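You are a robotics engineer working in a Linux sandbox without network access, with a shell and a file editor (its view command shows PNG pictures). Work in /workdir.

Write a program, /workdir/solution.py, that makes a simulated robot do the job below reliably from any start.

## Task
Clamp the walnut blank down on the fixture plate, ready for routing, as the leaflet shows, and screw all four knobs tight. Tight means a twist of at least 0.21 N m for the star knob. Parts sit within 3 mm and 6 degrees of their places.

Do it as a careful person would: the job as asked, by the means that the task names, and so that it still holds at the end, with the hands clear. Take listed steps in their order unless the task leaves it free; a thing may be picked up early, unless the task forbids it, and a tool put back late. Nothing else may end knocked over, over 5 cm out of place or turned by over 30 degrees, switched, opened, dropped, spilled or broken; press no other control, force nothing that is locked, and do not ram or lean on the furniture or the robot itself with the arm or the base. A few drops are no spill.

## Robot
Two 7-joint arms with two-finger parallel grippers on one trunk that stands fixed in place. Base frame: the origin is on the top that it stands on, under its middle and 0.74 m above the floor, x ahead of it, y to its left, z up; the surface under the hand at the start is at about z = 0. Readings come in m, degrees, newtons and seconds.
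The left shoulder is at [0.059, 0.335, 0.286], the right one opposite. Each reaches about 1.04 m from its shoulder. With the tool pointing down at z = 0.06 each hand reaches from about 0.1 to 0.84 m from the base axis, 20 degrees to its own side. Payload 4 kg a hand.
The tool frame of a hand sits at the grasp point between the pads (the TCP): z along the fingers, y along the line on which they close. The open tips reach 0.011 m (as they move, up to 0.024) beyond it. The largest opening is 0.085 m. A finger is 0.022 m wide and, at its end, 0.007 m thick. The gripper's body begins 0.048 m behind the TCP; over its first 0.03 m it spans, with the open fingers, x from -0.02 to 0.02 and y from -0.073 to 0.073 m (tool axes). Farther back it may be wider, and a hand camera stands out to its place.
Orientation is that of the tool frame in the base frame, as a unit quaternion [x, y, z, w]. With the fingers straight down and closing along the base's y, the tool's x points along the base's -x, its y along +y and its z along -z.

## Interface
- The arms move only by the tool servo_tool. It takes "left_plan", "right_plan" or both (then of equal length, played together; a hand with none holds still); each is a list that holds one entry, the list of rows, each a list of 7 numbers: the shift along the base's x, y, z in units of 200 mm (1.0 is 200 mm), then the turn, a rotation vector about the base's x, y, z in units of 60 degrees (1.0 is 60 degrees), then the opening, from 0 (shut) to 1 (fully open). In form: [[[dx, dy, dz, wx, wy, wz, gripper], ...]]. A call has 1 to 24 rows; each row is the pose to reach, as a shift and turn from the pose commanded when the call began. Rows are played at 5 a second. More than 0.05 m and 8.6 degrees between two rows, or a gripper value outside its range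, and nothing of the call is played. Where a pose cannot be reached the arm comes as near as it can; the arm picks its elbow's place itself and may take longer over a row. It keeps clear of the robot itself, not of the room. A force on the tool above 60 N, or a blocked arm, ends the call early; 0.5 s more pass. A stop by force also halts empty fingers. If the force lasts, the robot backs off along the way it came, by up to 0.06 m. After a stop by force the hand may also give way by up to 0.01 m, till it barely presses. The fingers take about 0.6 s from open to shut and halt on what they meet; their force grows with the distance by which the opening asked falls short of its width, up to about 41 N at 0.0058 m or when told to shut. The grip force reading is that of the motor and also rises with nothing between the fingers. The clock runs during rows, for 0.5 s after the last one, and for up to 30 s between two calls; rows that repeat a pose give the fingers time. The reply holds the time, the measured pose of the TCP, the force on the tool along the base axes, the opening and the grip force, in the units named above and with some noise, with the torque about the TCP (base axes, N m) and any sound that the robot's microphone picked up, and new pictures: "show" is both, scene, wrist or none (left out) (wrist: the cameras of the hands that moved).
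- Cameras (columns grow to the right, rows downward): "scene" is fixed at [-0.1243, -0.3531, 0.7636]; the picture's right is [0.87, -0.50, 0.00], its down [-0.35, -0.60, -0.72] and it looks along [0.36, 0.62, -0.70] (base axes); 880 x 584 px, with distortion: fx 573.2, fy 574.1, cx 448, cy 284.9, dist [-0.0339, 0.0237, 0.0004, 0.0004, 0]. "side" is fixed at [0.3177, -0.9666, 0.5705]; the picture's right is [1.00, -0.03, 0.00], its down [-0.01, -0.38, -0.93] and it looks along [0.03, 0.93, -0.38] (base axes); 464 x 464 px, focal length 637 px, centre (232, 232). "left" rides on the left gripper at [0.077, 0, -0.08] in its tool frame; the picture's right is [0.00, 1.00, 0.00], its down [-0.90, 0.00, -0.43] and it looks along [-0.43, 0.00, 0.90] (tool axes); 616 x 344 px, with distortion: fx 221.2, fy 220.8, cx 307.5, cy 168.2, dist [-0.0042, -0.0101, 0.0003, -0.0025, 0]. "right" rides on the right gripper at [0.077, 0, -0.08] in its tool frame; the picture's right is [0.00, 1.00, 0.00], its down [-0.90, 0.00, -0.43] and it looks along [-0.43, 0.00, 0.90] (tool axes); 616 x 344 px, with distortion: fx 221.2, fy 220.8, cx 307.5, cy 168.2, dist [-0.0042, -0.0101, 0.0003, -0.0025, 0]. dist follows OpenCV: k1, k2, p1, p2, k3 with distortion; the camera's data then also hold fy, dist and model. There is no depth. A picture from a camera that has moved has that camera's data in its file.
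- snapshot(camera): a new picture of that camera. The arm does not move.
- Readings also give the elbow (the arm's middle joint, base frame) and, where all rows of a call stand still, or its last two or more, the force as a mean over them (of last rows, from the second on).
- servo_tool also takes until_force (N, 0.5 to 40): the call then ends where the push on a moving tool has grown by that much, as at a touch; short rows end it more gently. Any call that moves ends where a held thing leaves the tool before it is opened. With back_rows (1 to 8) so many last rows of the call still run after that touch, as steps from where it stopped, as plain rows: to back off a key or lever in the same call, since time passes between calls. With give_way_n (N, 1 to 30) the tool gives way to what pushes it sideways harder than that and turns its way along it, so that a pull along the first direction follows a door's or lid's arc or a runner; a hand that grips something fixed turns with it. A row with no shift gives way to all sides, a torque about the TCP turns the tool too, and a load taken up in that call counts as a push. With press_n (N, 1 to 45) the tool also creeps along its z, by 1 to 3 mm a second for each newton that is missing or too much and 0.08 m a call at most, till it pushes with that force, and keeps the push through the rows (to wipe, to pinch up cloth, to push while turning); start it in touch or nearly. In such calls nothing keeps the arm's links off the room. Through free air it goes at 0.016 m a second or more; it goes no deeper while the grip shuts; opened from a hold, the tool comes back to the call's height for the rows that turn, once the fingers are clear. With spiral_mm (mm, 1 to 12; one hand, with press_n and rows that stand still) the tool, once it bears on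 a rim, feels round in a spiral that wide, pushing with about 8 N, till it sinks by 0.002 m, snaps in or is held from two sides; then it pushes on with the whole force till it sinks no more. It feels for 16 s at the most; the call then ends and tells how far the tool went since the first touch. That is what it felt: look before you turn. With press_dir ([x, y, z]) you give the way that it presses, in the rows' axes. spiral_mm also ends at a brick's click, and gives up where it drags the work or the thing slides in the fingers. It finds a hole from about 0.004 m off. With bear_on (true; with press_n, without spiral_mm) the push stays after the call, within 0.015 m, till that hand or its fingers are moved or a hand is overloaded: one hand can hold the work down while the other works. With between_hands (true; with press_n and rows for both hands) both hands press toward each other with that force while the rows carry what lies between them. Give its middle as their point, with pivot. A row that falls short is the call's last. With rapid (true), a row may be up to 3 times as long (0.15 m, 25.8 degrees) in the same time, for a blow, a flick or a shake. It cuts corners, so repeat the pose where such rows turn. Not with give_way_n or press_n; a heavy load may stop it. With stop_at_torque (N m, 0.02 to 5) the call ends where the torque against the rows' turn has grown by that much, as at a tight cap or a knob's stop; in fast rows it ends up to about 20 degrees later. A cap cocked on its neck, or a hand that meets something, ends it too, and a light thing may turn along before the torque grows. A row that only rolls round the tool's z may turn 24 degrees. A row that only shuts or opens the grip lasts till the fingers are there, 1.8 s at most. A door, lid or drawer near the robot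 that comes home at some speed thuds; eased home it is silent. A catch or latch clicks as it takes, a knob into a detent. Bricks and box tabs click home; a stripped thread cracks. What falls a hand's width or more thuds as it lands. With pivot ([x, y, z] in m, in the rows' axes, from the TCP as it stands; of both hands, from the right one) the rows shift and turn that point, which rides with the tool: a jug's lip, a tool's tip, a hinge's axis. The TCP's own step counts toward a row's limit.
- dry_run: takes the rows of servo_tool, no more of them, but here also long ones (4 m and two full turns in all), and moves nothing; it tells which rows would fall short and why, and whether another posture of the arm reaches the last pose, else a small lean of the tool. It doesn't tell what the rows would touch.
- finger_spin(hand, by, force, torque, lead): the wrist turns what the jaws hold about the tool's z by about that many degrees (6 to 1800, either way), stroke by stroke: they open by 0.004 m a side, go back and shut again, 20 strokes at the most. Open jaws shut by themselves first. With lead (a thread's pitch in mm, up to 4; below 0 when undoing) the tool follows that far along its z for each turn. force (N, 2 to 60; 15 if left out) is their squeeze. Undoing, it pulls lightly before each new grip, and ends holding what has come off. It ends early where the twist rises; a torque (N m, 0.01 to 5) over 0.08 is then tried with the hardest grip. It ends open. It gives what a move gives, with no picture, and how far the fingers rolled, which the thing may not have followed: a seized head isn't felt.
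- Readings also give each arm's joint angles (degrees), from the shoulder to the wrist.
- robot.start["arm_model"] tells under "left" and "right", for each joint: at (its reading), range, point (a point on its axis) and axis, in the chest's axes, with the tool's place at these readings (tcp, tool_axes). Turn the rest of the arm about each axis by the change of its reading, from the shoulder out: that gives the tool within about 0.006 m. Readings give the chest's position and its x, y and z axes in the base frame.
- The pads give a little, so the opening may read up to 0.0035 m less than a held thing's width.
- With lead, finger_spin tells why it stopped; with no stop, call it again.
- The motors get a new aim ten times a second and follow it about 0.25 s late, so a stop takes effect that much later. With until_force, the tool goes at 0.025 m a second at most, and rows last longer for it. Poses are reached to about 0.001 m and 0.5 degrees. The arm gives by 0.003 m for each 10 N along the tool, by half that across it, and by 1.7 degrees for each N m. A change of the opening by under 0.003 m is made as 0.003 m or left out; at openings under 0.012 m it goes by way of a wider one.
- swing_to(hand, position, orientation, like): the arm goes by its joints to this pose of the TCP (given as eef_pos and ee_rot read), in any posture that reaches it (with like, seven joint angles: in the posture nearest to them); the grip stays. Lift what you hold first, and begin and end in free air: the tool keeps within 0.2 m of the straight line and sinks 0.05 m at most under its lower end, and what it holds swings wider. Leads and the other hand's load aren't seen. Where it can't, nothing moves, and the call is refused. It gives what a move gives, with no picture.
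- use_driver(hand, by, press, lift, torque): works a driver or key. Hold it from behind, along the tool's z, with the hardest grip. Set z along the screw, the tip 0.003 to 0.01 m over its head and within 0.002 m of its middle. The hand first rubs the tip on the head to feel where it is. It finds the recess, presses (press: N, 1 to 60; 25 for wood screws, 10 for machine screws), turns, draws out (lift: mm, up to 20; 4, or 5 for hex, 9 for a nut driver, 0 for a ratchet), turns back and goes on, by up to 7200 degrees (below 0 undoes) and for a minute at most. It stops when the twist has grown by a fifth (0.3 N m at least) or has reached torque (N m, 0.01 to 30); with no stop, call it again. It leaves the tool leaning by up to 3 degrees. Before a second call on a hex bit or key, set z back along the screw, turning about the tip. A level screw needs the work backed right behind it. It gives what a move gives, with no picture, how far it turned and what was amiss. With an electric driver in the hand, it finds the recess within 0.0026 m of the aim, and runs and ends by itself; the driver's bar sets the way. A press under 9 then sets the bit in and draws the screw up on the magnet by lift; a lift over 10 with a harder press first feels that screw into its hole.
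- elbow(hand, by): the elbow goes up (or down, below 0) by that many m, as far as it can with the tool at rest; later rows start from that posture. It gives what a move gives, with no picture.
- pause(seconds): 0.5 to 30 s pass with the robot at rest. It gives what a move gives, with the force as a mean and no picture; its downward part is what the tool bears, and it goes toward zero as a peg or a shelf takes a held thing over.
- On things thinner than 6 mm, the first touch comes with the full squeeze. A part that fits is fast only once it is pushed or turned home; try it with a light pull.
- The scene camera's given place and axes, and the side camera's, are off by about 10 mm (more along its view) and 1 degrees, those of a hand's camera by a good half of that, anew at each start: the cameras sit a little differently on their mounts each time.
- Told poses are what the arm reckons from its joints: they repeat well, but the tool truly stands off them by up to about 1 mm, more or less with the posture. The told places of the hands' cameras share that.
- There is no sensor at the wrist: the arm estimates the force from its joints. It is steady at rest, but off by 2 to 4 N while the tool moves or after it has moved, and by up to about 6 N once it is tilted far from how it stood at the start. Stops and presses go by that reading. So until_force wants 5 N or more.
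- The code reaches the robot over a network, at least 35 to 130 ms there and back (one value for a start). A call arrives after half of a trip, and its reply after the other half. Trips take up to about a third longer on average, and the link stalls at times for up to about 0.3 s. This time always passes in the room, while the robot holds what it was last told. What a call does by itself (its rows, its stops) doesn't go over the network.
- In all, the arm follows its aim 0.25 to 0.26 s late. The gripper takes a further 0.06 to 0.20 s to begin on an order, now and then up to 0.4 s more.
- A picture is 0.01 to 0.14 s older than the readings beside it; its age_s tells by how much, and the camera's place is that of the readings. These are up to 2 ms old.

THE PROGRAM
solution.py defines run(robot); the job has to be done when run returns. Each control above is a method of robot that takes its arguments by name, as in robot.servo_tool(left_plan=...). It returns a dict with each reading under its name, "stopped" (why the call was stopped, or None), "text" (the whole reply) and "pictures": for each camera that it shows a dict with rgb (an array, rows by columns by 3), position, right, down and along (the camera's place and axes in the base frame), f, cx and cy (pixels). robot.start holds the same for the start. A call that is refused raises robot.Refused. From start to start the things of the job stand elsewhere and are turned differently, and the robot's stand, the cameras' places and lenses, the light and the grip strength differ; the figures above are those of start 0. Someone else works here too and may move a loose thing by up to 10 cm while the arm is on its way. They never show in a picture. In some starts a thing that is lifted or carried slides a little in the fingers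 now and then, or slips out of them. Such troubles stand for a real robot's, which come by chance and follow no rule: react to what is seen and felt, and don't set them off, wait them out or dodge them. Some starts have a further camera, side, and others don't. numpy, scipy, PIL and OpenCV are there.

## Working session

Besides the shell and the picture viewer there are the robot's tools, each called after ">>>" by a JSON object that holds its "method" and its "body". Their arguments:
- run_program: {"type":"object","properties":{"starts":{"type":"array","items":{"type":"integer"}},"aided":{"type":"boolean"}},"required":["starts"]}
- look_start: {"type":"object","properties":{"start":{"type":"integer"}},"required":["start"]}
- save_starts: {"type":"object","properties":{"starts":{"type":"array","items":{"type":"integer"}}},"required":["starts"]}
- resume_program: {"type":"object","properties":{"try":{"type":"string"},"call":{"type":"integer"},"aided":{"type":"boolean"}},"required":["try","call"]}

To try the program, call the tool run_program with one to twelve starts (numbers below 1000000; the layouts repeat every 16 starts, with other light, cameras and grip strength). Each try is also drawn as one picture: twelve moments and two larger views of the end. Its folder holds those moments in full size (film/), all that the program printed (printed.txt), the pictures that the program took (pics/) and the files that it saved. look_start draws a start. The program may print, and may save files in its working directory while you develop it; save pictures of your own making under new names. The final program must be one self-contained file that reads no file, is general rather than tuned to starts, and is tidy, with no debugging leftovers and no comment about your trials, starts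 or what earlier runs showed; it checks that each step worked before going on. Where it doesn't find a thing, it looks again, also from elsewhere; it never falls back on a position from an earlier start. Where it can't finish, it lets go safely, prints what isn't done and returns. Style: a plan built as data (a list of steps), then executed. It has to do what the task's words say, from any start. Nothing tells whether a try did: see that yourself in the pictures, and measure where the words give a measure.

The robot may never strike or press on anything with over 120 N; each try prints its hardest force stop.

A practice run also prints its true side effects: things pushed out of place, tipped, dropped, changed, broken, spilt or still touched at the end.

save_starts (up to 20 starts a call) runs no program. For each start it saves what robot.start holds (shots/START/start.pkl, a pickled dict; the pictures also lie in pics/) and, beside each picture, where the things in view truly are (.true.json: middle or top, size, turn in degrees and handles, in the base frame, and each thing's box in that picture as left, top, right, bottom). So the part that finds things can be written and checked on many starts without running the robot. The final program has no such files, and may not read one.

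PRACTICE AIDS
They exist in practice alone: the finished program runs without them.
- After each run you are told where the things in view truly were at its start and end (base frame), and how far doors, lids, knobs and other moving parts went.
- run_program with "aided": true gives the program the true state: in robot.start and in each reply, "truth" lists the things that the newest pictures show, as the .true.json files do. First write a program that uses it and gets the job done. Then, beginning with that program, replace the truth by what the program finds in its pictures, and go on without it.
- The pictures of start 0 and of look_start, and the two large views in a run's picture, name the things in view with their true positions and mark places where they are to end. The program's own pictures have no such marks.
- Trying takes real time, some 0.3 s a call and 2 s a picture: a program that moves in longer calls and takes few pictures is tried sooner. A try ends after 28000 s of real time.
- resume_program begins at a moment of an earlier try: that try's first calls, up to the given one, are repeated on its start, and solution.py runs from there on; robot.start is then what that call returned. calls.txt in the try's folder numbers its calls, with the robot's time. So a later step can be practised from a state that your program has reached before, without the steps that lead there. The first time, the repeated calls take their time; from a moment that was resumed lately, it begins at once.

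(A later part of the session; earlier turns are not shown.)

```bash
cd /workdir && ls -la && wc -l src/* && cat build.py && cat src/a_*.py src/b_*.py
```

```text
total 480896
drwxr-xr-x  8 agent agent      4096 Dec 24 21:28 .
drwxr-xr-x 22 root  root       4096 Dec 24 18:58 ..
-rw-r--r--  1 agent agent       189 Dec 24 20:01 all8.sh
-rw-r--r--  1 agent agent       364 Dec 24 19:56 build.py
-rw-r--r--  1 agent agent      6534 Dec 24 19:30 cal.pkl
-rw-r--r--  1 agent agent      5624 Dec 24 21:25 dev.py
-rw-r--r--  1 agent agent       137 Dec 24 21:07 ed.py
-rw-r--r--  1 agent agent 492145581 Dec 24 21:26 ev.pkl
-rw-r--r--  1 agent agent      1188 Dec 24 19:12 geo0.py
-rw-r--r--  1 agent agent      3314 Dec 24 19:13 geo1.py
-rw-r--r--  1 agent agent      3340 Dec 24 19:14 geo2.py
-rw-r--r--  1 agent agent      1576 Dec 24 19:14 geo3.py
-rw-r--r--  1 agent agent       238 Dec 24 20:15 mkprobe.py
-rw-r--r--  1 agent agent       550 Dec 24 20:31 mkresume.py
-rw-r--r--  1 agent agent       536 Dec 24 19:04 mont.py
-rw-r--r--  1 agent agent      1003 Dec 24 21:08 notes.py
-rw-r--r--  1 agent agent        30 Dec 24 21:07 p_short.py
-rw-r--r--  1 agent agent      1214 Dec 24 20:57 p_torque.py
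-rw-r--r--  1 agent agent      1116 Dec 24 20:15 p_touch.py
drwxr-xr-x  2 agent agent      4096 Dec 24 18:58 pics
drwxr-xr-x 32 agent agent      4096 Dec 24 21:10 runs
drwxr-xr-x 38 agent agent      4096 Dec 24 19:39 shots
-rw-r--r--  1 agent agent     91072 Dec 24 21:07 solution.py
drwxr-xr-x  2 agent agent      4096 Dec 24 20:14 src
drwxr-xr-x  3 agent agent      4096 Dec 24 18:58 start0
-rw-r--r--  1 agent agent      1051 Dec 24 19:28 t1.py
-rw-r--r--  1 agent agent       654 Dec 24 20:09 t10.py
-rw-r--r--  1 agent agent       355 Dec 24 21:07 t11.py
-rw-r--r--  1 agent agent       231 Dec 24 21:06 t12.py
-rw-r--r--  1 agent agent      1095 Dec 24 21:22 t13.py
-rw-r--r--  1 agent agent       910 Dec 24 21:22 t14.py
-rw-r--r--  1 agent agent       852 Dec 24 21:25 t15.py
-rw-r--r--  1 agent agent       747 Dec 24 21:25 t16.py
-rw-r--r--  1 agent agent      1242 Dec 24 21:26 t17.py
-rw-r--r--  1 agent agent       376 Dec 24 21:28 t18.py
-rw-r--r--  1 agent agent      2006 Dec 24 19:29 t2.py
-rw-r--r--  1 agent agent       745 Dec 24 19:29 t3.py
-rw-r--r--  1 agent agent      1924 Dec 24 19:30 t4.py
-rw-r--r--  1 agent agent      1480 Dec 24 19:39 t5.py
-rw-r--r--  1 agent agent       940 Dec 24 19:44 t6.py
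-rw-r--r--  1 agent agent      1251 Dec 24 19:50 t7.py
-rw-r--r--  1 agent agent      3242 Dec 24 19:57 t8.py
-rw-r--r--  1 agent agent       899 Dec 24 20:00 t9.py
drwxr-xr-x  2 agent agent      4096 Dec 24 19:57 v
-rw-r--r--  1 agent agent       453 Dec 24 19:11 vv.py
-rw-r--r--  1 agent agent       727 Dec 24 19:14 x1.pkl
-rw-r--r--  1 agent agent       487 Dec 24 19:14 x2.pkl
  161 src/a_base.py
  233 src/b_shapes.py
  237 src/c_vision.py
  184 src/d_find.py
  121 src/e_room.py
  113 src/f_arms.py
  124 src/g_grasps.py
  215 src/h_planner.py
   79 src/i_bench.py
  340 src/j_job.py
   49 src/z_dev.py
 1856 total
import glob,sys
dev='final' not in sys.argv
s=''.join(open(f).read() for f in sorted(glob.glob('/workdir/src/[a-y]_*.py')))
if dev: s+=open('/workdir/src/z_dev.py').read()
else: s=''.join(l for l in s.splitlines(True) if not l.rstrip().endswith('# DEV'))
compile(s,'solution.py','exec');open('/workdir/solution.py','w').write(s);print(len(s.splitlines()),'lines')
"""Clamp the walnut blank on the fixture plate: pins, blank, heel blocks, straps, knobs.

Poses are 4x4 matrices in the base frame, lengths are metres, and angles are
radians unless a name or a comment says degrees.
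"""
import functools
import itertools
from dataclasses import dataclass, field

import cv2
import numpy as np
from scipy.optimize import least_squares
from scipy.spatial import ConvexHull
from scipy.spatial.transform import Rotation

MM = 0.001
DEG = np.pi / 180
HANDS = ("left", "right")
UP = np.array([0.0, 0.0, 1.0])


class Trouble(Exception):
    """A step did not go as planned."""


class Slipped(Trouble):
    """The held part has left the fingers."""


# ---------------------------------------------------------------- poses

def pose(position=(0, 0, 0), rotation=None):
    out = np.eye(4)
    out[:3, 3] = position
    if rotation is not None:
        out[:3, :3] = rotation
    return out


def turn(vector):
    return Rotation.from_rotvec(vector).as_matrix()


def turn_vector(rotation):
    return Rotation.from_matrix(rotation).as_rotvec()


def flat_pose(x, y, z=0.0, yaw=0.0):
    return pose((x, y, z), turn(UP * yaw))


def inverse(frame):
    return pose(-frame[:3, :3].T @ frame[:3, 3], frame[:3, :3].T)


def carry(frame, points):
    return np.asarray(points) @ frame[:3, :3].T + frame[:3, 3]


def shifted(frame, by):
    return pose(frame[:3, 3] + by, frame[:3, :3])


def raised(frame, height):
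    return shifted(frame, UP * height)


def nudged(frame, step):
    """The frame after a small shift and turn (six numbers) along its own axes."""
    return frame @ pose(step[:3], turn(step[3:]))


def difference(frame, other):
    """The six numbers that nudge frame onto other."""
    between = inverse(frame) @ other
    return np.r_[between[:3, 3], turn_vector(between[:3, :3])]


def flat_distance(a, b):
    return float(np.linalg.norm(a[:2, 3] - b[:2, 3]))


def unit(vectors):
    return vectors / np.maximum(np.linalg.norm(vectors, axis=-1, keepdims=True), 1e-12)


def wrap(angle):
    return (angle + np.pi) % (2 * np.pi) - np.pi


def pointing_down(yaw, tilt=0.0):
    """Tool axes with the fingers down, turned about the upright and leaning about the closing line."""
    return turn(UP * yaw) @ turn([0, tilt, 0]) @ np.diag([-1.0, 1.0, -1.0])


# ---------------------------------------------------------------- kinematics

class Chain:
    """The joints of one arm, solved for many poses at once with the elbow upright."""

    FREE = [0, 1, 3, 4, 5, 6]

    def __init__(self, model, chest):
        self.home = np.radians(model["at"])
        self.limits = np.radians(model["range"])
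        self.points = np.array(model["point"]) + chest
        self.axes = unit(np.array(model["axis"]))
        axes = Rotation.from_matrix(np.array(model["tool_axes"]).T).as_matrix()
        self.tool = pose(np.array(model["tcp"]) + chest, axes)
        self.shoulder = np.r_[self.points[0, :2], self.points[1, 2]]
        self.upper = np.linalg.norm(self.points[3] - self.points[1])
        self.fore = np.linalg.norm(self.points[5] - self.points[3])
        self.hand = np.linalg.norm(self.tool[:3, 3] - self.points[5])

    def forward(self, joints):
        """Tool poses, and each joint's point and axis, for rows of joint angles."""
        joints = np.atleast_2d(joints)
        frame = np.tile(np.eye(4), (len(joints), 1, 1))
        points, axes = [], []
        for k, (point, axis) in enumerate(zip(self.points, self.axes)):
            points.append(frame[:, :3, :3] @ point + frame[:, :3, 3])
            axes.append(frame[:, :3, :3] @ axis)
            step = np.tile(np.eye(4), (len(joints), 1, 1))
            step[:, :3, :3] = turn(np.outer(joints[:, k] - self.home[k], axis))
            step[:, :3, 3] = point - step[:, :3, :3] @ point
            frame = frame @ step
        return frame @ self.tool, np.stack(points, 1), np.stack(axes, 1)

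    def links(self, joints):
        """The foot, shoulder, elbow, wrist and a point over the palm, for rows of joint angles."""
        tools, points, _ = self.forward(joints)
        foot = points[:, 0] * [1, 1, 0]
        return np.stack([foot, points[:, 1], points[:, 3], points[:, 5], tools[:, :3, 3] - 0.1 * tools[:, :3, 2]], 1)

    def solve(self, tools):
        """Joint angles for the tool poses, and how far (radians) each stays inside its limits."""
        tools = np.asarray(tools).reshape(-1, 4, 4)
        wrist = tools[:, :3, 3] - self.hand * tools[:, :3, 2] - self.shoulder
        reach = np.clip(np.linalg.norm(wrist, axis=1), 0.15, self.upper + self.fore - 0.002)
        bend = np.arccos((reach ** 2 - self.upper ** 2 - self.fore ** 2) / (2 * self.upper * self.fore))
        lean = np.arctan2(np.hypot(wrist[:, 0], wrist[:, 1]), wrist[:, 2])
        joints = np.zeros((len(tools), 7))
        joints[:, 0] = np.arctan2(wrist[:, 1], wrist[:, 0]) * self.axes[0, 2]
        joints[:, 1] = lean - np.arctan2(self.fore * np.sin(bend), self.upper + self.fore * np.cos(bend))
        joints[:, 3] = bend
        joints[:, 5] = np.maximum(np.pi - joints[:, 1] - bend, 0.5)
        now, _, axes = self.forward(joints)
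        sine = np.sum(np.cross(now[:, :3, 0], tools[:, :3, 0]) * axes[:, 6], 1)
        joints[:, 6] = np.arctan2(sine, np.sum(now[:, :3, 0] * tools[:, :3, 0], 1))
        for _ in range(10):
            now, points, axes = self.forward(joints)
            miss = np.c_[tools[:, :3, 3] - now[:, :3, 3],
                         turn_vector(tools[:, :3, :3] @ now[:, :3, :3].transpose(0, 2, 1))]
            slopes = np.concatenate([np.cross(axes, now[:, None, :3, 3] - points), axes], 2)[:, self.FREE]
            normal = slopes @ slopes.transpose(0, 2, 1) + 1e-5 * np.eye(6)
            step = np.linalg.solve(normal, slopes @ miss[..., None])[..., 0]
            joints[:, self.FREE] += np.clip(step, -0.5, 0.5)
        joints = wrap(joints)
        room = np.minimum(joints - self.limits[:, 0], self.limits[:, 1] - joints).min(1)
        room = np.minimum(room, np.minimum(joints[:, 3], joints[:, 5]) - 15 * DEG)
        return joints, np.where(np.linalg.norm(miss, axis=1) < 1e-3, room, -1.0)


# ---------------------------------------------------------------- shapes

class Solid:
    """A convex body: the points p with planes @ (p, 1) <= 0."""

    def __init__(self, corners, planes=None):
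        self.corners = np.asarray(corners, float).reshape(-1, 3)
        if planes is None:
            planes = np.unique(ConvexHull(self.corners).equations.round(6), axis=0)
        self.planes = planes
        self.middle = (self.corners.min(0) + self.corners.max(0)) / 2
        self.radius = np.linalg.norm(self.corners - self.middle, axis=1).max()

    def at(self, frame):
        return Solid(carry(frame, self.corners), self.planes @ inverse(frame))

    def distance(self, points):
        """A lower bound of the distance, below zero inside."""
        return (points @ self.planes[:, :3].T + self.planes[:, 3]).max(-1)

    def crossing(self, starts, steps, grow=0.0):
        """Where the lines start + t * step enter and leave, as values of t."""
        outside = starts @ self.planes[:, :3].T + self.planes[:, 3] - grow
        rate = steps @ self.planes[:, :3].T
        rate = np.where(np.abs(rate) < 1e-9, 1e-9, rate)
        t = -outside / rate
        return np.where(rate < 0, t, -np.inf).max(-1), np.where(rate > 0, t, np.inf).min(-1)

    def hides(self, eye, points, grow=0.0):
        rays, hidden = points - eye, np.zeros(len(points), bool)
        along = np.clip(rays @ (self.middle - eye) / np.sum(rays * rays, 1), 0, 1)
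        near = np.sum((eye + along[:, None] * rays - self.middle) ** 2, 1) < (self.radius + 2 * MM) ** 2
        if near.any():
            enter, leave = self.crossing(eye, rays[near], grow)
            hidden[near] = (enter < leave) & (enter < 1) & (leave > 0)
        return hidden


class Shape:
    """Points along a thing's edges, with the faces that meet there, and its convex bodies."""

    def __init__(self, slack=0.4 * MM):
        self.rows, self.solids, self.slack = [], [], slack

    def edge(self, a, b, face, other, spacing, dark_inside=False):
        count = max(1, round(np.linalg.norm(b - a) / spacing))
        weight = np.linalg.norm(b - a) / count
        for t in (np.arange(count) + 0.5) / count:
            self.rows.append(np.r_[a + t * (b - a), unit(b - a), face, other, dark_inside, weight])

    def loft(self, rings, spacing=2.5 * MM, solid=True):
        """A body through the rings, each of them anticlockwise seen from the next."""
        rings = np.asarray(rings, float)
        ahead = np.roll(rings, -1, 1)
        axis = unit(np.cross(rings[0], ahead[0]).sum(0))
        faces = unit(np.cross(ahead[1:] - rings[:-1], rings[1:] - ahead[:-1]))
        bands = np.concatenate([np.broadcast_to(-axis, rings[:1].shape), faces,
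                                np.broadcast_to(axis, rings[:1].shape)])
        for i, k in itertools.product(range(len(rings)), range(rings.shape[1])):
            self.edge(rings[i, k], ahead[i, k], bands[i, k], bands[i + 1, k], spacing)
            if i:
                self.edge(rings[i - 1, k], rings[i, k], faces[i - 1, k - 1], faces[i - 1, k], spacing)
        if solid:
            self.solids.append(Solid(rings))
        return self

    def opening(self, ring, spacing=2.5 * MM):
        """The rim of a dark hollow, anticlockwise seen from outside."""
        ahead = np.roll(ring, -1, 0)
        face = unit(np.cross(ring, ahead).sum(0))
        for a, b in zip(ring, ahead):
            self.edge(a, b, face, face, spacing, True)
        return self

    def finish(self):
        rows = np.array(self.rows)
        self.points, self.tangents = rows[:, 0:3], rows[:, 3:6]
        self.faces, self.others = rows[:, 6:9], rows[:, 9:12]
        self.hollow, self.lengths = rows[:, 12] > 0, rows[:, 13]
        self.crease = np.sum(self.faces * self.others, 1) < 0.6
        self.corners = np.vstack([solid.corners for solid in self.solids])
        self.middle = (self.corners.min(0) + self.corners.max(0)) / 2
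        self.radius = np.linalg.norm(self.corners - self.middle, axis=1).max()
        return self

    def at(self, frame):
        return [solid.at(frame) for solid in self.solids]

    def outline(self, eye):
        """The edge points seen from eye (in the shape's frame), and which of them lie on its contour."""
        sight = eye - self.points
        front, other = np.sum(self.faces * sight, 1) > 0, np.sum(self.others * sight, 1) > 0
        contour = front != other
        chosen = np.flatnonzero(contour | (front & other & (self.crease | self.hollow)))
        for solid in self.solids:
            chosen = chosen[~solid.hides(eye, self.points[chosen], -self.slack)]
        return chosen, contour[chosen]


def circle(radius, z, x=0.0, y=0.0, count=24, lobe=0.0):
    """A ring given in millimetres; lobe is the height of its six waves."""
    angles = np.arange(count) * 2 * np.pi / count
    radii = radius + lobe * np.cos(6 * angles)
    return np.c_[x + radii * np.cos(angles), y + radii * np.sin(angles), np.full(count, z)] * MM


def oblong(half_x, half_y, z, x=0.0, y=0.0):
    return np.array([[x + i * half_x, y + j * half_y, z] for i, j in ((1, 1), (-1, 1), (-1, -1), (1, -1))]) * MM


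def slab(half_x, half_y, low, high, x=0.0, y=0.0):
    return [oblong(half_x, half_y, z, x, y) for z in (low, high)]


def extruded(profile, half_width):
    """Two rings from an anticlockwise (x, z) profile in millimetres, drawn along y."""
    return [np.array([[x, y, z] for x, z in profile]) * MM for y in (half_width, -half_width)]


# Sizes in millimetres, in the plate's frame: x runs along the straps, y along the blank.
PLATE_TOP, PIN_DEPTH, POCKET_DEPTH, STUD_TOP, BLANK_HEIGHT, STRAP_HEIGHT = 24, 14, 7, 61.5, 19, 12
PIN_Y, STUD_X, STUD_Y, POCKET_X = 84, 48, 45, 80
HOLDER_PINS, HOLDER_FLOOR = 26, 4
CORNERS = ((1, 1), (-1, -1), (1, -1), (-1, 1))


def plate_shape():
    shape = Shape().loft(slab(104.7, 124.8, 0, PLATE_TOP), 7 * MM)
    for i, j in CORNERS:
        shape.opening(oblong(10.6, 20.6, PLATE_TOP, i * POCKET_X, j * STUD_Y), 3.5 * MM)
        shape.solids.append(Solid([circle(4.3, z, i * STUD_X, j * STUD_Y, 10) for z in (PLATE_TOP, STUD_TOP)]))
    for j in (1, -1):
        shape.opening(circle(6.2, PLATE_TOP, 0, j * PIN_Y, 16))
    return shape.finish()


def blank_shape():
    shape = Shape().loft(slab(100, 28, 0, BLANK_HEIGHT), 4 * MM)
    for x in (PIN_Y, -PIN_Y):
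        shape.opening(circle(6.5, BLANK_HEIGHT, x, 0, 16)).opening(circle(6.5, 0, x, 0, 16)[::-1])
    return shape.finish()


def block_shape():
    half = [(18.5, 0), (20, 1.5), (20, 33), (14.5, 33), (12.8, 31), (12.8, 26)]
    shape = Shape().loft(extruded(half + [(-x, z) for x, z in half[::-1]], 10), 2 * MM, solid=False)
    shape.solids = [Solid(slab(20, 10, 0, 26)), Solid(slab(3.3, 10, 20, 33, 16.7)), Solid(slab(3.3, 10, 20, 33, -16.7))]
    shape.slack = 1.2 * MM
    return shape.finish()


def strap_shape():
    """The origin is under the hole, and the nose points along x."""
    shape = Shape().loft(extruded([(-44, 0), (31, 0), (31, 4), (17, STRAP_HEIGHT), (-44, STRAP_HEIGHT)], 12))
    return shape.opening(circle(4.7, STRAP_HEIGHT, count=14)).opening(circle(4.7, 0, count=14)[::-1]).finish()


def knob_shape():
    head = [circle(radius, z, count=48, lobe=lobe)
            for radius, z, lobe in ((13, 11.5, 0), (15.4, 13, 1.3), (15.4, 24, 1.3), (13, 27, 1.2))]
    shape = Shape(1.3 * MM).loft(head, solid=False).loft([circle(9, 0), circle(9, 11.5)])
    shape.solids.append(Solid([ring[np.isin(np.arange(48) % 8, (0, 1, 7))] for ring in head]))
    return shape.finish()


def pin_shape():
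    return Shape().loft([circle(r, z) for r, z in ((5, 0), (6, 1.5), (6, 48.5), (5, 50))], 2 * MM).finish()


def pin_top_shape():
    """A standing pin mirrors its surroundings, and only its flat end shows well."""
    return Shape().loft([circle(5.5, z) for z in (49.6, 49.8)], 1.5 * MM).finish()


def holder_shape():
    """The block that holds the pins, with its screw and their ends."""
    shape = Shape().loft(slab(40, 14, 0, 17))
    for radius, z, x in ((3.6, 17, 0), (5.5, HOLDER_FLOOR + 49.6, HOLDER_PINS), (5.5, HOLDER_FLOOR + 49.6, -HOLDER_PINS)):
        shape.loft([circle(radius, z + k, x, count=16) for k in (0, 0.2)], solid=False)
    return shape.finish()


def leaflet_shape():
    """The origin is in the middle of the lower edge, and the sheet leans back along x."""
    return Shape().loft(extruded([(0, 0), (193, 0), (147, 264), (144, 265)], 211), 8 * MM).finish()


SHAPES = {"plate": plate_shape(), "blank": blank_shape(), "block": block_shape(), "strap": strap_shape(),
          "knob": knob_shape(), "pin": pin_shape(), "pin top": pin_top_shape(), "holder": holder_shape(),
          "leaflet": leaflet_shape()}


# ---------------------------------------------------------------- the robot's own shape

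OPEN = 0.085
CAMERA = np.array([0.077, 0.0, -0.08])      # where a hand's camera is meant to sit, in the tool's frame


def tip_reach(gap):
    """How far the fingertips stand beyond the tool's origin: they advance as they close."""
    return np.sqrt(0.0571 ** 2 - (gap / 2 - 0.005) ** 2) - 0.0325


def finger_solids(gap):
    """The fingers and their links in the tool's frame."""
    half, tip = gap / 2 / MM, tip_reach(gap) / MM
    crank = 63 + 0.14 * half
    outlines = [(11, [(half, tip), (half + 7, tip), (half + 13, tip - 22), (half + 13, tip - 38), (half, tip - 38)]),
                (13.5, [(half + 2, tip - 38), (half + 14, tip - 34), (half + 31, tip - 47), (half + 31, tip - 57),
                        (half + 2, tip - 52)]),
                (19.5, [(half + 2, tip - 44), (half + 12, tip - 42), (20, -82), (6, -76)]),
                (13.5, [(half + 19, tip - 53), (half + 31, tip - 48), (crank + 4, -76), (crank, -95), (30, -95)])]
    return [Solid(np.array([[x, side * y, z] for x in (width, -width) for y, z in outline]) * MM)
            for side in (1, -1) for width, outline in outlines]


def rod(a, b, radius):
    """An eight-sided body round the line from a to b."""
    along = unit(b - a)
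    across = unit(np.cross(along, [0.6, 0.64, 0.48]))
    ring = turn(np.outer(np.arange(8) * np.pi / 4, along)) @ across * radius * 1.08
    return Solid(np.vstack([a + ring, b + ring]))


PALM = Solid(np.vstack([oblong(20, 30, -64), oblong(31, 38, -84), circle(40, -110, count=12), circle(42, -150, count=12)]))
HOUSINGS = [Solid(slab(17, 22, -118, -72, 90)), Solid(slab(25, 12, -140, -105, 60)), Solid(slab(19, 22, -148, -98, -57)),
            Solid(slab(24, 46, -195, -145, 64)), Solid([circle(46, z, count=12) for z in (-150, -350)])]
MAST = (np.array([0.0, 0.0, 0.1]), np.array([-0.18, 0.0, 0.8]), 0.02)
TRUNK = [Solid([circle(48, 0, count=16), circle(48, 50, count=16)]), Solid(slab(35, 30, 50, 90)),
         Solid(slab(88, 26, 82, 104, -18)), rod(*MAST)]
ARM_RADIUS = 0.05
```

```bash
cd /workdir && cat src/c_*.py src/d_*.py
```

```text
# ---------------------------------------------------------------- pictures

class View:
    """One picture of a hand camera. mounts maps each hand to its camera's correction."""

    def __init__(self, picture, hand, tool, gap, mounts, arms=()):
        self.hand, self.tool, self.gap, self.mounts = hand, tool, gap, mounts
        self.rgb = np.ascontiguousarray(picture["rgb"][..., :3])
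        self.image = cv2.GaussianBlur(self.rgb.astype(np.float32), (0, 0), 0.7)
        axes = np.array([picture["right"], picture["down"], picture["along"]]).T
        self.told = pose(carry(tool, CAMERA), Rotation.from_matrix(axes).as_matrix())
        self.focal = np.array([picture["f"], picture.get("fy", picture["f"])])
        self.centre = np.array([picture["cx"], picture["cy"]])
        self.lens = np.array(picture.get("dist", np.zeros(5)), float)
        self.size = np.array(self.rgb.shape[1::-1])
        self.fingers = [solid.at(tool) for solid in finger_solids(gap) + [PALM]]
        self.robot = self.fingers + TRUNK + list(arms)

    @property
    def camera(self):
        return nudged(self.told, self.mounts[self.hand])

    def project(self, points):
        """Pixel positions of the points, and whether each lies within the picture."""
        local = carry(inverse(self.camera), points)
        depth = np.maximum(local[..., 2], 1e-3)
        x, y = np.clip(local[..., 0] / depth, -1.8, 1.8), np.clip(local[..., 1] / depth, -1.1, 1.1)
        k1, k2, p1, p2, k3 = self.lens
        r2 = x * x + y * y
        radial = 1 + r2 * (k1 + r2 * (k2 + r2 * k3))
        pixels = np.stack([x * radial + 2 * p1 * x * y + p2 * (r2 + 2 * x * x),
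                           y * radial + p1 * (r2 + 2 * y * y) + 2 * p2 * x * y], -1) * self.focal + self.centre
        return pixels, (local[..., 2] > 0.02) & np.all((pixels > 3) & (pixels < self.size - 4), -1)

    def on_level(self, pixels, height):
        """The points at that height which the pixels show."""
        matrix = np.array([[self.focal[0], 0, self.centre[0]], [0, self.focal[1], self.centre[1]], [0, 0, 1]])
        flat = cv2.undistortPoints(np.asarray(pixels, float).reshape(-1, 1, 2), matrix, self.lens)[:, 0]
        camera = self.camera
        rays = np.c_[flat, np.ones(len(flat))] @ camera[:3, :3].T
        return camera[:3, 3] + rays * ((height - camera[2, 3]) / np.minimum(rays[:, 2], -0.05))[:, None]

    def sees(self, points, blockers=()):
        """Which points lie in the picture and are hidden neither by the robot nor by the blockers."""
        seen, eye = self.project(points)[1], self.camera[:3, 3]
        for solid in self.robot:
            seen &= ~solid.hides(eye, points, 0.8 * MM)
        for solid in blockers:
            seen &= ~solid.hides(eye, points, 0.0)
        return seen

    def covered(self, solids, grow=0):
        """A mask of the pixels that the solids cover."""
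        mask, camera = np.zeros(self.rgb.shape[:2], np.uint8), inverse(self.camera)
        for solid in solids:
            corners = solid.corners[carry(camera, solid.corners)[:, 2] > 0.005]
            if len(corners) >= 3:
                pairs = corners[np.linspace(0, len(corners) - 1, min(len(corners), 16)).astype(int)]
                points = np.vstack([corners, ((pairs[:, None] + pairs) / 2).reshape(-1, 3)])
                cv2.fillConvexPoly(mask, cv2.convexHull(self.project(points)[0].round().astype(np.int32)), 1)
        return cv2.dilate(mask, np.ones((2 * grow + 1,) * 2, np.uint8)) > 0


def sample(image, pixels, how=cv2.INTER_LINEAR):
    """The image's values at a 2-D grid of pixel positions."""
    pixels = pixels.astype(np.float32)
    return cv2.remap(image, pixels[..., 0], pixels[..., 1], how, borderMode=cv2.BORDER_REPLICATE)


def edge_normals(view, points, tangents):
    """Pixel positions of edge points, and unit normals to the left of the edge seen from outside."""
    pixels = view.project(points)[0]
    along = (view.project(points + 1e-4 * tangents)[0] - pixels) / 1e-4
    return pixels, unit(np.c_[along[:, 1], -along[:, 0]]), np.linalg.norm(along, axis=1)


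def find_edges(view, pixels, normals, hollow, reach):
    """The offset along each normal of the best edge within reach pixels, and that edge's contrast."""
    steps = np.arange(-reach - 1.5, reach + 1.51, 0.5)
    line = pixels[:, None] + steps[:, None] * normals[:, None]
    sideways = np.c_[-normals[:, 1], normals[:, 0]][:, None]
    profile = sum(sample(view.image, line + k * sideways, cv2.INTER_CUBIC) for k in (-0.8, 0, 0.8)) / 3
    slope = profile[:, 2:] - profile[:, :-2]
    strength = np.where(hollow[:, None], -slope.sum(2) / np.sqrt(3), np.linalg.norm(slope, axis=2))
    before, here, after = strength[:, :-2], strength[:, 1:-1], strength[:, 2:]
    peaks = np.where((here >= before) & (here >= after), np.maximum(here, 0), 0)
    best = np.argmax(np.sqrt(peaks) * np.exp(-0.5 * (steps[2:-2] / reach) ** 2), 1)[:, None]
    before, here, after, peak = (np.take_along_axis(a, best, 1)[:, 0] for a in (before, here, after, peaks))
    return steps[2:-2][best[:, 0]] + 0.25 * (before - after) / np.minimum(before - 2 * here + after, -1e-6), peak


@dataclass
class Fit:
    pose: np.ndarray
    support: float      # share of the visible edges that the picture bears out
    visible: float      # share of the edges that are in sight
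    information: np.ndarray


def fit(shape, start, views, spread, axes=None, blockers=(), reaches=(5, 3, 2, 1.5, 1.5)):
    """Move the shape until its edges lie on those of the pictures.

    spread holds the expected shifts and turns along the axes of the frame axes.
    """
    axes = pose(carry(start, shape.middle)) if axes is None else axes
    local, prior = inverse(axes) @ start, np.diag(1 / np.square(spread))
    step, normal, support, visible = np.zeros(6), prior, 0.0, 0.0
    for reach in reaches:
        now = nudged(axes, step) @ local
        slopes, misses, weights, lengths, whole = [], [], [], [], 1e-9
        for view in views:
            camera = view.camera
            chosen, _ = shape.outline(carry(inverse(now), camera[:3, 3]))
            whole += shape.lengths[chosen].sum()
            chosen = chosen[view.sees(carry(now, shape.points[chosen]), blockers)]
            if not len(chosen):
                continue
            points = carry(now, shape.points[chosen])
            pixels, normals, scale = edge_normals(view, points, shape.tangents[chosen] @ now[:3, :3].T)
            offsets, contrast = find_edges(view, pixels, normals, shape.hollow[chosen], reach)
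            seen = carry(inverse(camera), points)
            pull = normals * view.focal / seen[:, 2:]
            pull = np.c_[pull, -np.sum(pull * seen[:, :2], 1) / seen[:, 2]] @ camera[:3, :3].T @ axes[:3, :3]
            slopes.append(np.c_[pull, np.cross(carry(inverse(axes), points) - step[:3], pull)])
            misses.append(offsets)
            lengths.append(np.c_[shape.lengths[chosen], shape.lengths[chosen] * scale])
            weights.append(np.clip((contrast - 2.5) / 8, 0, 1))
        if not slopes:
            return Fit(now, 0.0, 0.0, prior)
        slopes, misses, weights, lengths = map(np.concatenate, (slopes, misses, weights, lengths))
        share = np.minimum(lengths[:, 1] / 4, 1)
        change = np.zeros(6)
        for _ in range(4):
            trust = weights * share / (1 + ((misses - slopes @ change) / (0.3 * reach)) ** 2) ** 2 / 0.4 ** 2
            normal = slopes.T @ (trust[:, None] * slopes) + prior
            change = np.linalg.solve(normal, slopes.T @ (trust * misses) - prior @ step)
        step = step + change
        agree = np.clip(2 * weights, 0, 1) * np.exp(-0.5 * ((misses - slopes @ change) / 0.7) ** 2)
        support, visible = float(agree @ lengths[:, 1] / lengths[:, 1].sum()), lengths[:, 0].sum() / whole
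    return Fit(nudged(axes, step) @ local, support, visible, normal)


def spread(x, y, z, about_x, about_y, about_z):
    """Expected shifts in millimetres and turns in degrees, as fit takes them."""
    return np.r_[np.array([x, y, z]) * MM, np.array([about_x, about_y, about_z]) * DEG]


LYING = spread(10, 10, 0.7, 0.2, 0.2, 20)


@functools.lru_cache(maxsize=32)
def gradient(view):
    """The picture's gradient, at each pixel from the colour that changes most."""
    gx, gy = (cv2.Sobel(view.image, cv2.CV_32F, *d, scale=1 / 8) for d in ((1, 0), (0, 1)))
    best = np.argmax(gx * gx + gy * gy, 2)[..., None]
    both = np.concatenate([np.take_along_axis(g, best, 2) for g in (gx, gy)], 2)
    return both / np.sqrt(np.sum(both * both, 2, keepdims=True) + 4.0 ** 2)


def match(shape, frame, view, shifts, colour=None, blockers=()):
    """How well the picture bears out the shape at frame, moved by each of the shifts, from 0 to 1.

    colour is a map of how well each pixel suits the thing.
    """
    chosen, contour = shape.outline(carry(inverse(frame), view.camera[:3, 3]))
    seen = view.sees(carry(frame, shape.points[chosen]), blockers)
    if seen.sum() < max(6, 0.3 * len(seen)):
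        return np.zeros(len(shifts))
    chosen, contour = chosen[seen][::1 + seen.sum() // 120], contour[seen][::1 + seen.sum() // 120]
    points, middle = carry(frame, shape.points[chosen]), carry(frame, shape.middle)
    _, normals, scale = edge_normals(view, points, shape.tangents[chosen] @ frame[:3, :3].T)
    weights = scale * shape.lengths[chosen] * np.where(contour | shape.hollow[chosen], 1, 0.5)
    across = np.sum(sample(gradient(view), view.project(points + shifts[:, None])[0]) * normals, 2)
    score = np.where(shape.hollow[chosen], -across * np.abs(across), across ** 2) @ weights / weights.sum()
    if colour is None:
        return score
    inner = middle + 0.75 * (points - middle)
    return 0.65 * score + 0.35 * sample(colour, view.project(inner + shifts[:, None])[0]).mean(1)


def search(shape, start, view, within, yaws, colour=None):
    """The best score and pose of the shape near start, shifted level by up to within and turned by one of yaws."""
    middle = carry(start, shape.middle)
    pitch = 1.2 * np.linalg.norm(view.camera[:3, 3] - middle) / view.focal[0]
    span = np.arange(-(within // pitch), within // pitch + 1) * pitch
    shifts = np.array([[x, y, 0] for x in span for y in span])
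    best = (0.0, start)
    for yaw in yaws:
        now = pose(middle, turn(UP * yaw)) @ shifted(start, -middle)
        scores = match(shape, now, view, shifts, colour)
        if scores.max() > best[0]:
            best = (float(scores.max()), shifted(now, shifts[np.argmax(scores)]))
    return best


def best_lift(shape, frame, view, low, high, blockers=()):
    """How far above frame the picture shows the shape, between low and high. In doubt it is not lifted."""
    lifts = np.arange(low, high, 0.5 * MM)
    aside = np.array([[x, y, 0] for x in (-1, 0, 1) for y in (-1, 0, 1)]) * 0.6 * MM
    scores = match(shape, frame, view, (lifts[:, None, None] * UP + aside).reshape(-1, 3), None, blockers)
    scores = scores.reshape(len(lifts), -1).max(1) + 0.01
    return lifts[np.argmax(scores * (1 + 0.25 * np.exp(-(lifts / (2 * MM)) ** 2)))]


def sight_plate(view, start, within, yaws):
    """The plate as one view shows it, allowing for a camera that is nearer or farther than told."""
    shape, sight = SHAPES["plate"], start[:3, 3] - view.camera[:3, 3]
    matches = [search(shape, shifted(start, sight * k), view, within, yaws) for k in np.arange(-4, 5) * 0.022]
    fits = [fit(shape, rough, [view], spread(8, 8, 6, 1, 1, 2), rough, (), (4, 3, 2, 1.5, 1.5))
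            for _, rough in sorted(matches, key=lambda match: -match[0])[:3]]
    return max(fits, key=lambda seen: seen.support)


def level(frame):
    return flat_pose(*frame[:2, 3], yaw=np.arctan2(frame[1, 0], frame[0, 0]))


def calibrate(sightings, plate):
    """A hand camera's correction, the plate's pose and the doubt left, from (told camera, plate fit) pairs."""
    terms = []
    for told, seen in sightings:
        lever = np.eye(6)
        lever[:3, 3:] = np.cross(np.eye(3), -carry(inverse(seen.pose), told[:3, 3]))
        noise = lever @ np.diag(spread(0.15, 0.15, 0.15, 0.04, 0.04, 0.04) ** 2) @ lever.T
        weight = np.linalg.inv(np.linalg.cholesky(np.linalg.inv(seen.information) + noise))
        terms.append((told, inverse(told) @ seen.pose, weight))
    prior = np.r_[spread(7, 7, 12, 0.8, 0.8, 0.8), spread(30, 30, 0.3, 0.08, 0.08, 10)]

    def misses(x):
        rows = [weight @ difference(nudged(level(plate), x[6:]), nudged(told, x[:6]) @ seen) for told, seen, weight in terms]
        return np.concatenate(rows + [x / prior])

    result = least_squares(misses, np.zeros(12), x_scale=MM, loss="soft_l1", f_scale=2.0)
    doubt = np.sqrt(np.diag(np.linalg.inv(result.jac.T @ result.jac)))[:3].max()
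    return result.x[:6], nudged(level(plate), result.x[6:]), doubt


# ---------------------------------------------------------------- finding things

class Grid:
    """Level cells over the bench: rows run along x and columns along y."""

    def __init__(self, pitch, low=(-0.14, -0.85), high=(0.86, 1.2)):
        self.pitch, self.low = pitch, np.array(low)
        self.shape = tuple(np.ceil((np.array(high) - low) / pitch).astype(int))

    def points(self, height):
        cells = np.moveaxis(np.indices(self.shape), 0, -1)
        return np.concatenate([self.place(cells), np.full(self.shape + (1,), height)], -1)

    def place(self, cells):
        return self.low + (np.asarray(cells) + 0.5) * self.pitch

    def cells(self, points):
        cells = np.clip((points[..., :2] - self.low) / self.pitch, 0, np.array(self.shape) - 1).astype(int)
        return cells[..., 0], cells[..., 1]


def find_plate(views):
    """The plate's pose, found by the dark pattern of its pockets and holes, or None."""
    grid, found = Grid(3 * MM), []
    pattern = Grid(3 * MM, (-0.105, -0.105), (0.105, 0.105)).points(0)
    for view in views:
        pixels, inside = view.project(grid.points(PLATE_TOP * MM))
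        shade = np.log(view.image.sum(2) + 30)
        dents = np.clip(cv2.morphologyEx(sample(shade, pixels), cv2.MORPH_BLACKHAT, np.ones((11, 11))), 0, 0.35) * inside
        dents += 0.03 * (np.indices(grid.shape).sum(0) % 2)  # a faint chequer keeps blank areas from matching
        matches = []
        for yaw in np.arange(-90, 90, 6) * DEG:
            x, y = np.abs(pattern @ turn(UP * yaw) / MM).transpose(2, 0, 1)[:2]
            dark = (np.abs(x - POCKET_X) < 10.6) & (np.abs(y - STUD_Y) < 20.6) | (np.hypot(x, y - PIN_Y) < 6.2)
            match = cv2.matchTemplate(dents.astype(np.float32), dark.astype(np.float32), cv2.TM_CCOEFF_NORMED)
            cell = np.unravel_index(np.argmax(match), match.shape)
            matches.append((match[cell], flat_pose(*grid.place(np.add(cell, (len(dark) - 1) / 2)), yaw=yaw)))
        match, start = max(matches, key=lambda item: item[0])
        if match > 0.35:
            seen = sight_plate(view, start, 0.006, np.arange(-4, 5, 2) * DEG)
            sight = seen.pose[:3, 3] - view.camera[:3, 3]
            found.append((seen.support * seen.visible, shifted(seen.pose, -sight * seen.pose[2, 3] / sight[2])))
    score, plate = max(found, key=lambda item: item[0], default=(0, None))
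    return level(plate) if score > 0.55 else None


@functools.lru_cache(maxsize=32)
def tints(view):
    """Redness, blueness and brightness (logarithms) of each pixel against those of the bench's wood."""
    red, green, blue = np.log(view.image + 8).transpose(2, 0, 1)
    red, blue = red - green, blue - green
    warmth = red - blue
    wood = (warmth >= min(0.6 * np.percentile(warmth, 85), warmth.max())) & ~view.covered(view.fingers, 3)
    wood &= green > np.median(green[wood]) - 0.5
    small = [cv2.resize(a, None, fx=1 / 8, fy=1 / 8, interpolation=cv2.INTER_AREA)
             for a in (wood * green, wood.astype(np.float32))]
    light, weight = (cv2.GaussianBlur(a, (0, 0), 3) for a in small)
    light = cv2.resize((light + 0.02 * np.median(green[wood])) / (weight + 0.02), tuple(view.size))
    return red - np.median(red[wood]), blue - np.median(blue[wood]), green - light


def ramp(values, low, high):
    return np.clip((values - low) / (high - low), 0, 1).astype(np.float32)


@functools.lru_cache(maxsize=32)
def colour_map(view, kind):
    """How well each pixel's colour suits that kind of thing, from 0 to 1."""
    red, blue, light = tints(view)
    grey = blue - red
    if kind == "strap":
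        return ramp(grey, 0.85, 1.25)
    if kind == "knob":
        return ramp(grey, 0.25, 0.42) * ramp(grey, 1.1, 0.9) * ramp(light, 0.1, -0.2) * ramp(red + blue, -0.12, -0.03)
    if kind == "holder":
        return ramp(red + blue, -0.04, -0.14) * ramp(red, -0.22, -0.32) * ramp(grey, 1.2, 1.0)
    if kind == "blank":
        return ramp(red + blue, 0.04, 0.13) * ramp(grey, 0.3, 0.15) * ramp(light, 0.05, -0.1)
    width = 0.1 * view.focal[0] / view.camera[2, 3]
    small = cv2.resize(view.rgb[..., 2], None, fx=15 / width, fy=15 / width, interpolation=cv2.INTER_AREA)
    around = cv2.resize(cv2.medianBlur(small, 15), tuple(view.size)).astype(np.float32)
    paler = ramp(np.log((view.image[..., 2] + 8) / (around + 8)), 0.08, 0.28)
    return paler * ramp(grey, 0.02, 0.16) * ramp(grey, 0.75, 0.55) if kind == "block" else paler * ramp(grey, 0.3, 0.45)


def mosaic(views, maps, grid, height, blockers=()):
    """The mean of the views' maps over the cells of a level, and how many views see each cell."""
    points, total, count = grid.points(height), 0.0, 0.0
    for view, values in zip(views, maps):
        pixels, inside = view.project(points)
        hidden = view.covered(view.robot + list(blockers), 1).astype(np.float32)
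        seen = inside & (sample(hidden, pixels) < 0.5)
        total, count = total + seen * sample(values, pixels), count + seen
    return (total / np.maximum(count, 1)).astype(np.float32), count


def peaks(values, apart, least, most):
    """Up to most cells of the highest values above least, at least apart cells from each other."""
    values, found = values.copy(), []
    while len(found) < most and values.max() > least:
        found.append(np.unravel_index(np.argmax(values), values.shape))
        cv2.circle(values, (int(found[-1][1]), int(found[-1][0])), round(apart), -1.0, -1)
    return found


@dataclass(eq=False)
class Thing:
    kind: str
    pose: np.ndarray
    score: float = 1.0

    @property
    def shape(self):
        return SHAPES[self.kind]

    @property
    def middle(self):
        return carry(self.pose, self.shape.middle)

    def solids(self):
        return self.shape.at(self.pose)

    def overlaps(self, solids):
        """Whether it reaches well into one of the solids."""
        points = carry(self.pose, self.shape.middle + np.vstack([k * (self.shape.points[::4] - self.shape.middle)
                                                                 for k in (0.2, 0.6)]))
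        return any(np.mean(solid.distance(points) < 0) > 0.1 for solid in solids)


def inner_colour(thing, views, blockers=()):
    """How well the pixels inside the thing's outline suit its colour."""
    shape, values = thing.shape, []
    for view in views:
        points = carry(thing.pose, shape.middle + 0.7 * (shape.points[::3] - shape.middle))
        points = points[view.sees(points, blockers) & (points[:, 2] >= thing.middle[2])]
        if len(points):
            values.extend(sample(colour_map(view, thing.kind), view.project(points)[0][None])[0])
    return float(np.mean(values)) if values else 0.0


def best_views(views, middle, radius, blockers=(), most=4):
    """The views that show the place most fully, nearly and squarely, the best first."""
    ring = middle + circle(0.7 * radius / MM, 0, count=12)
    ranks = [view.sees(ring, blockers).mean() ** 3 * unit(view.camera[:3, 3] - middle)[2]
             / np.linalg.norm(view.camera[:3, 3] - middle) for view in views]
    return [views[k] for k in np.argsort(ranks)[::-1][:most] if ranks[k] > 0.2 * max(ranks)]


# For each kind: the radius of its patch of colour, the reach of the search round it, and the turns to try.
LOOKS = {"strap": (0.014, 0.018, np.arange(0, 360, 10)), "knob": (0.012, 0.009, np.arange(0, 60, 12)),
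         "blank": (0.05, 0.03, np.arange(0, 180, 6)), "holder": (0.022, 0.015, np.arange(0, 180, 8)),
         "block": (0.012, 0.012, np.arange(0, 180, 12))}


def find_things(kind, views, likely, blockers=(), most=8):
    """Things of that kind which stand upright on the bench, the best first. likely weighs places from 0 to 1."""
    shape, grid, (radius, within, yaws) = SHAPES[kind], Grid(3 * MM), LOOKS[kind]
    height = 0.85 * shape.corners[:, 2].max()
    colour, _ = mosaic(views, [colour_map(view, kind) for view in views], grid, height, blockers)
    colour *= likely(grid.points(height)) > 0
    heat = cv2.GaussianBlur(colour, (0, 0), 0.6 * radius / grid.pitch)
    heat -= 0.7 * cv2.GaussianBlur(colour, (0, 0), 2.5 * radius / grid.pitch)
    found = []
    for cell in peaks(heat * likely(grid.points(height)), (shape.radius + 0.006) / grid.pitch, 0.1, most):
        start = flat_pose(*(grid.place(cell) - shape.middle[:2]))
        good = best_views(views, carry(start, shape.middle), shape.radius, blockers)
        if good:
            _, start = search(shape, start, good[0], within, yaws * DEG, colour_map(good[0], kind))
            found.append(judge(kind, start, good, blockers))
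            found[-1].score *= float(likely(found[-1].middle))
    return sorted(found, key=lambda thing: -thing.score)


def judge(kind, start, views, blockers=()):
    """The thing fitted to the views, scored by its edges and its colour. A strap is tried both ways round."""
    shape, middle = SHAPES[kind], carry(start, SHAPES[kind].middle)
    starts = [start] + [pose(middle, turn(UP * np.pi)) @ shifted(start, -middle)] * (kind == "strap")
    seen = max((fit(shape, start, views, LYING, None, blockers, (3, 2, 1.5, 1.5)) for start in starts),
               key=lambda seen: seen.support)
    thing = Thing(kind, seen.pose)
    thing.score = seen.support * min(1.0, 0.3 + inner_colour(thing, views, blockers)) * min(1.0, 0.4 + seen.visible)
    return thing
```

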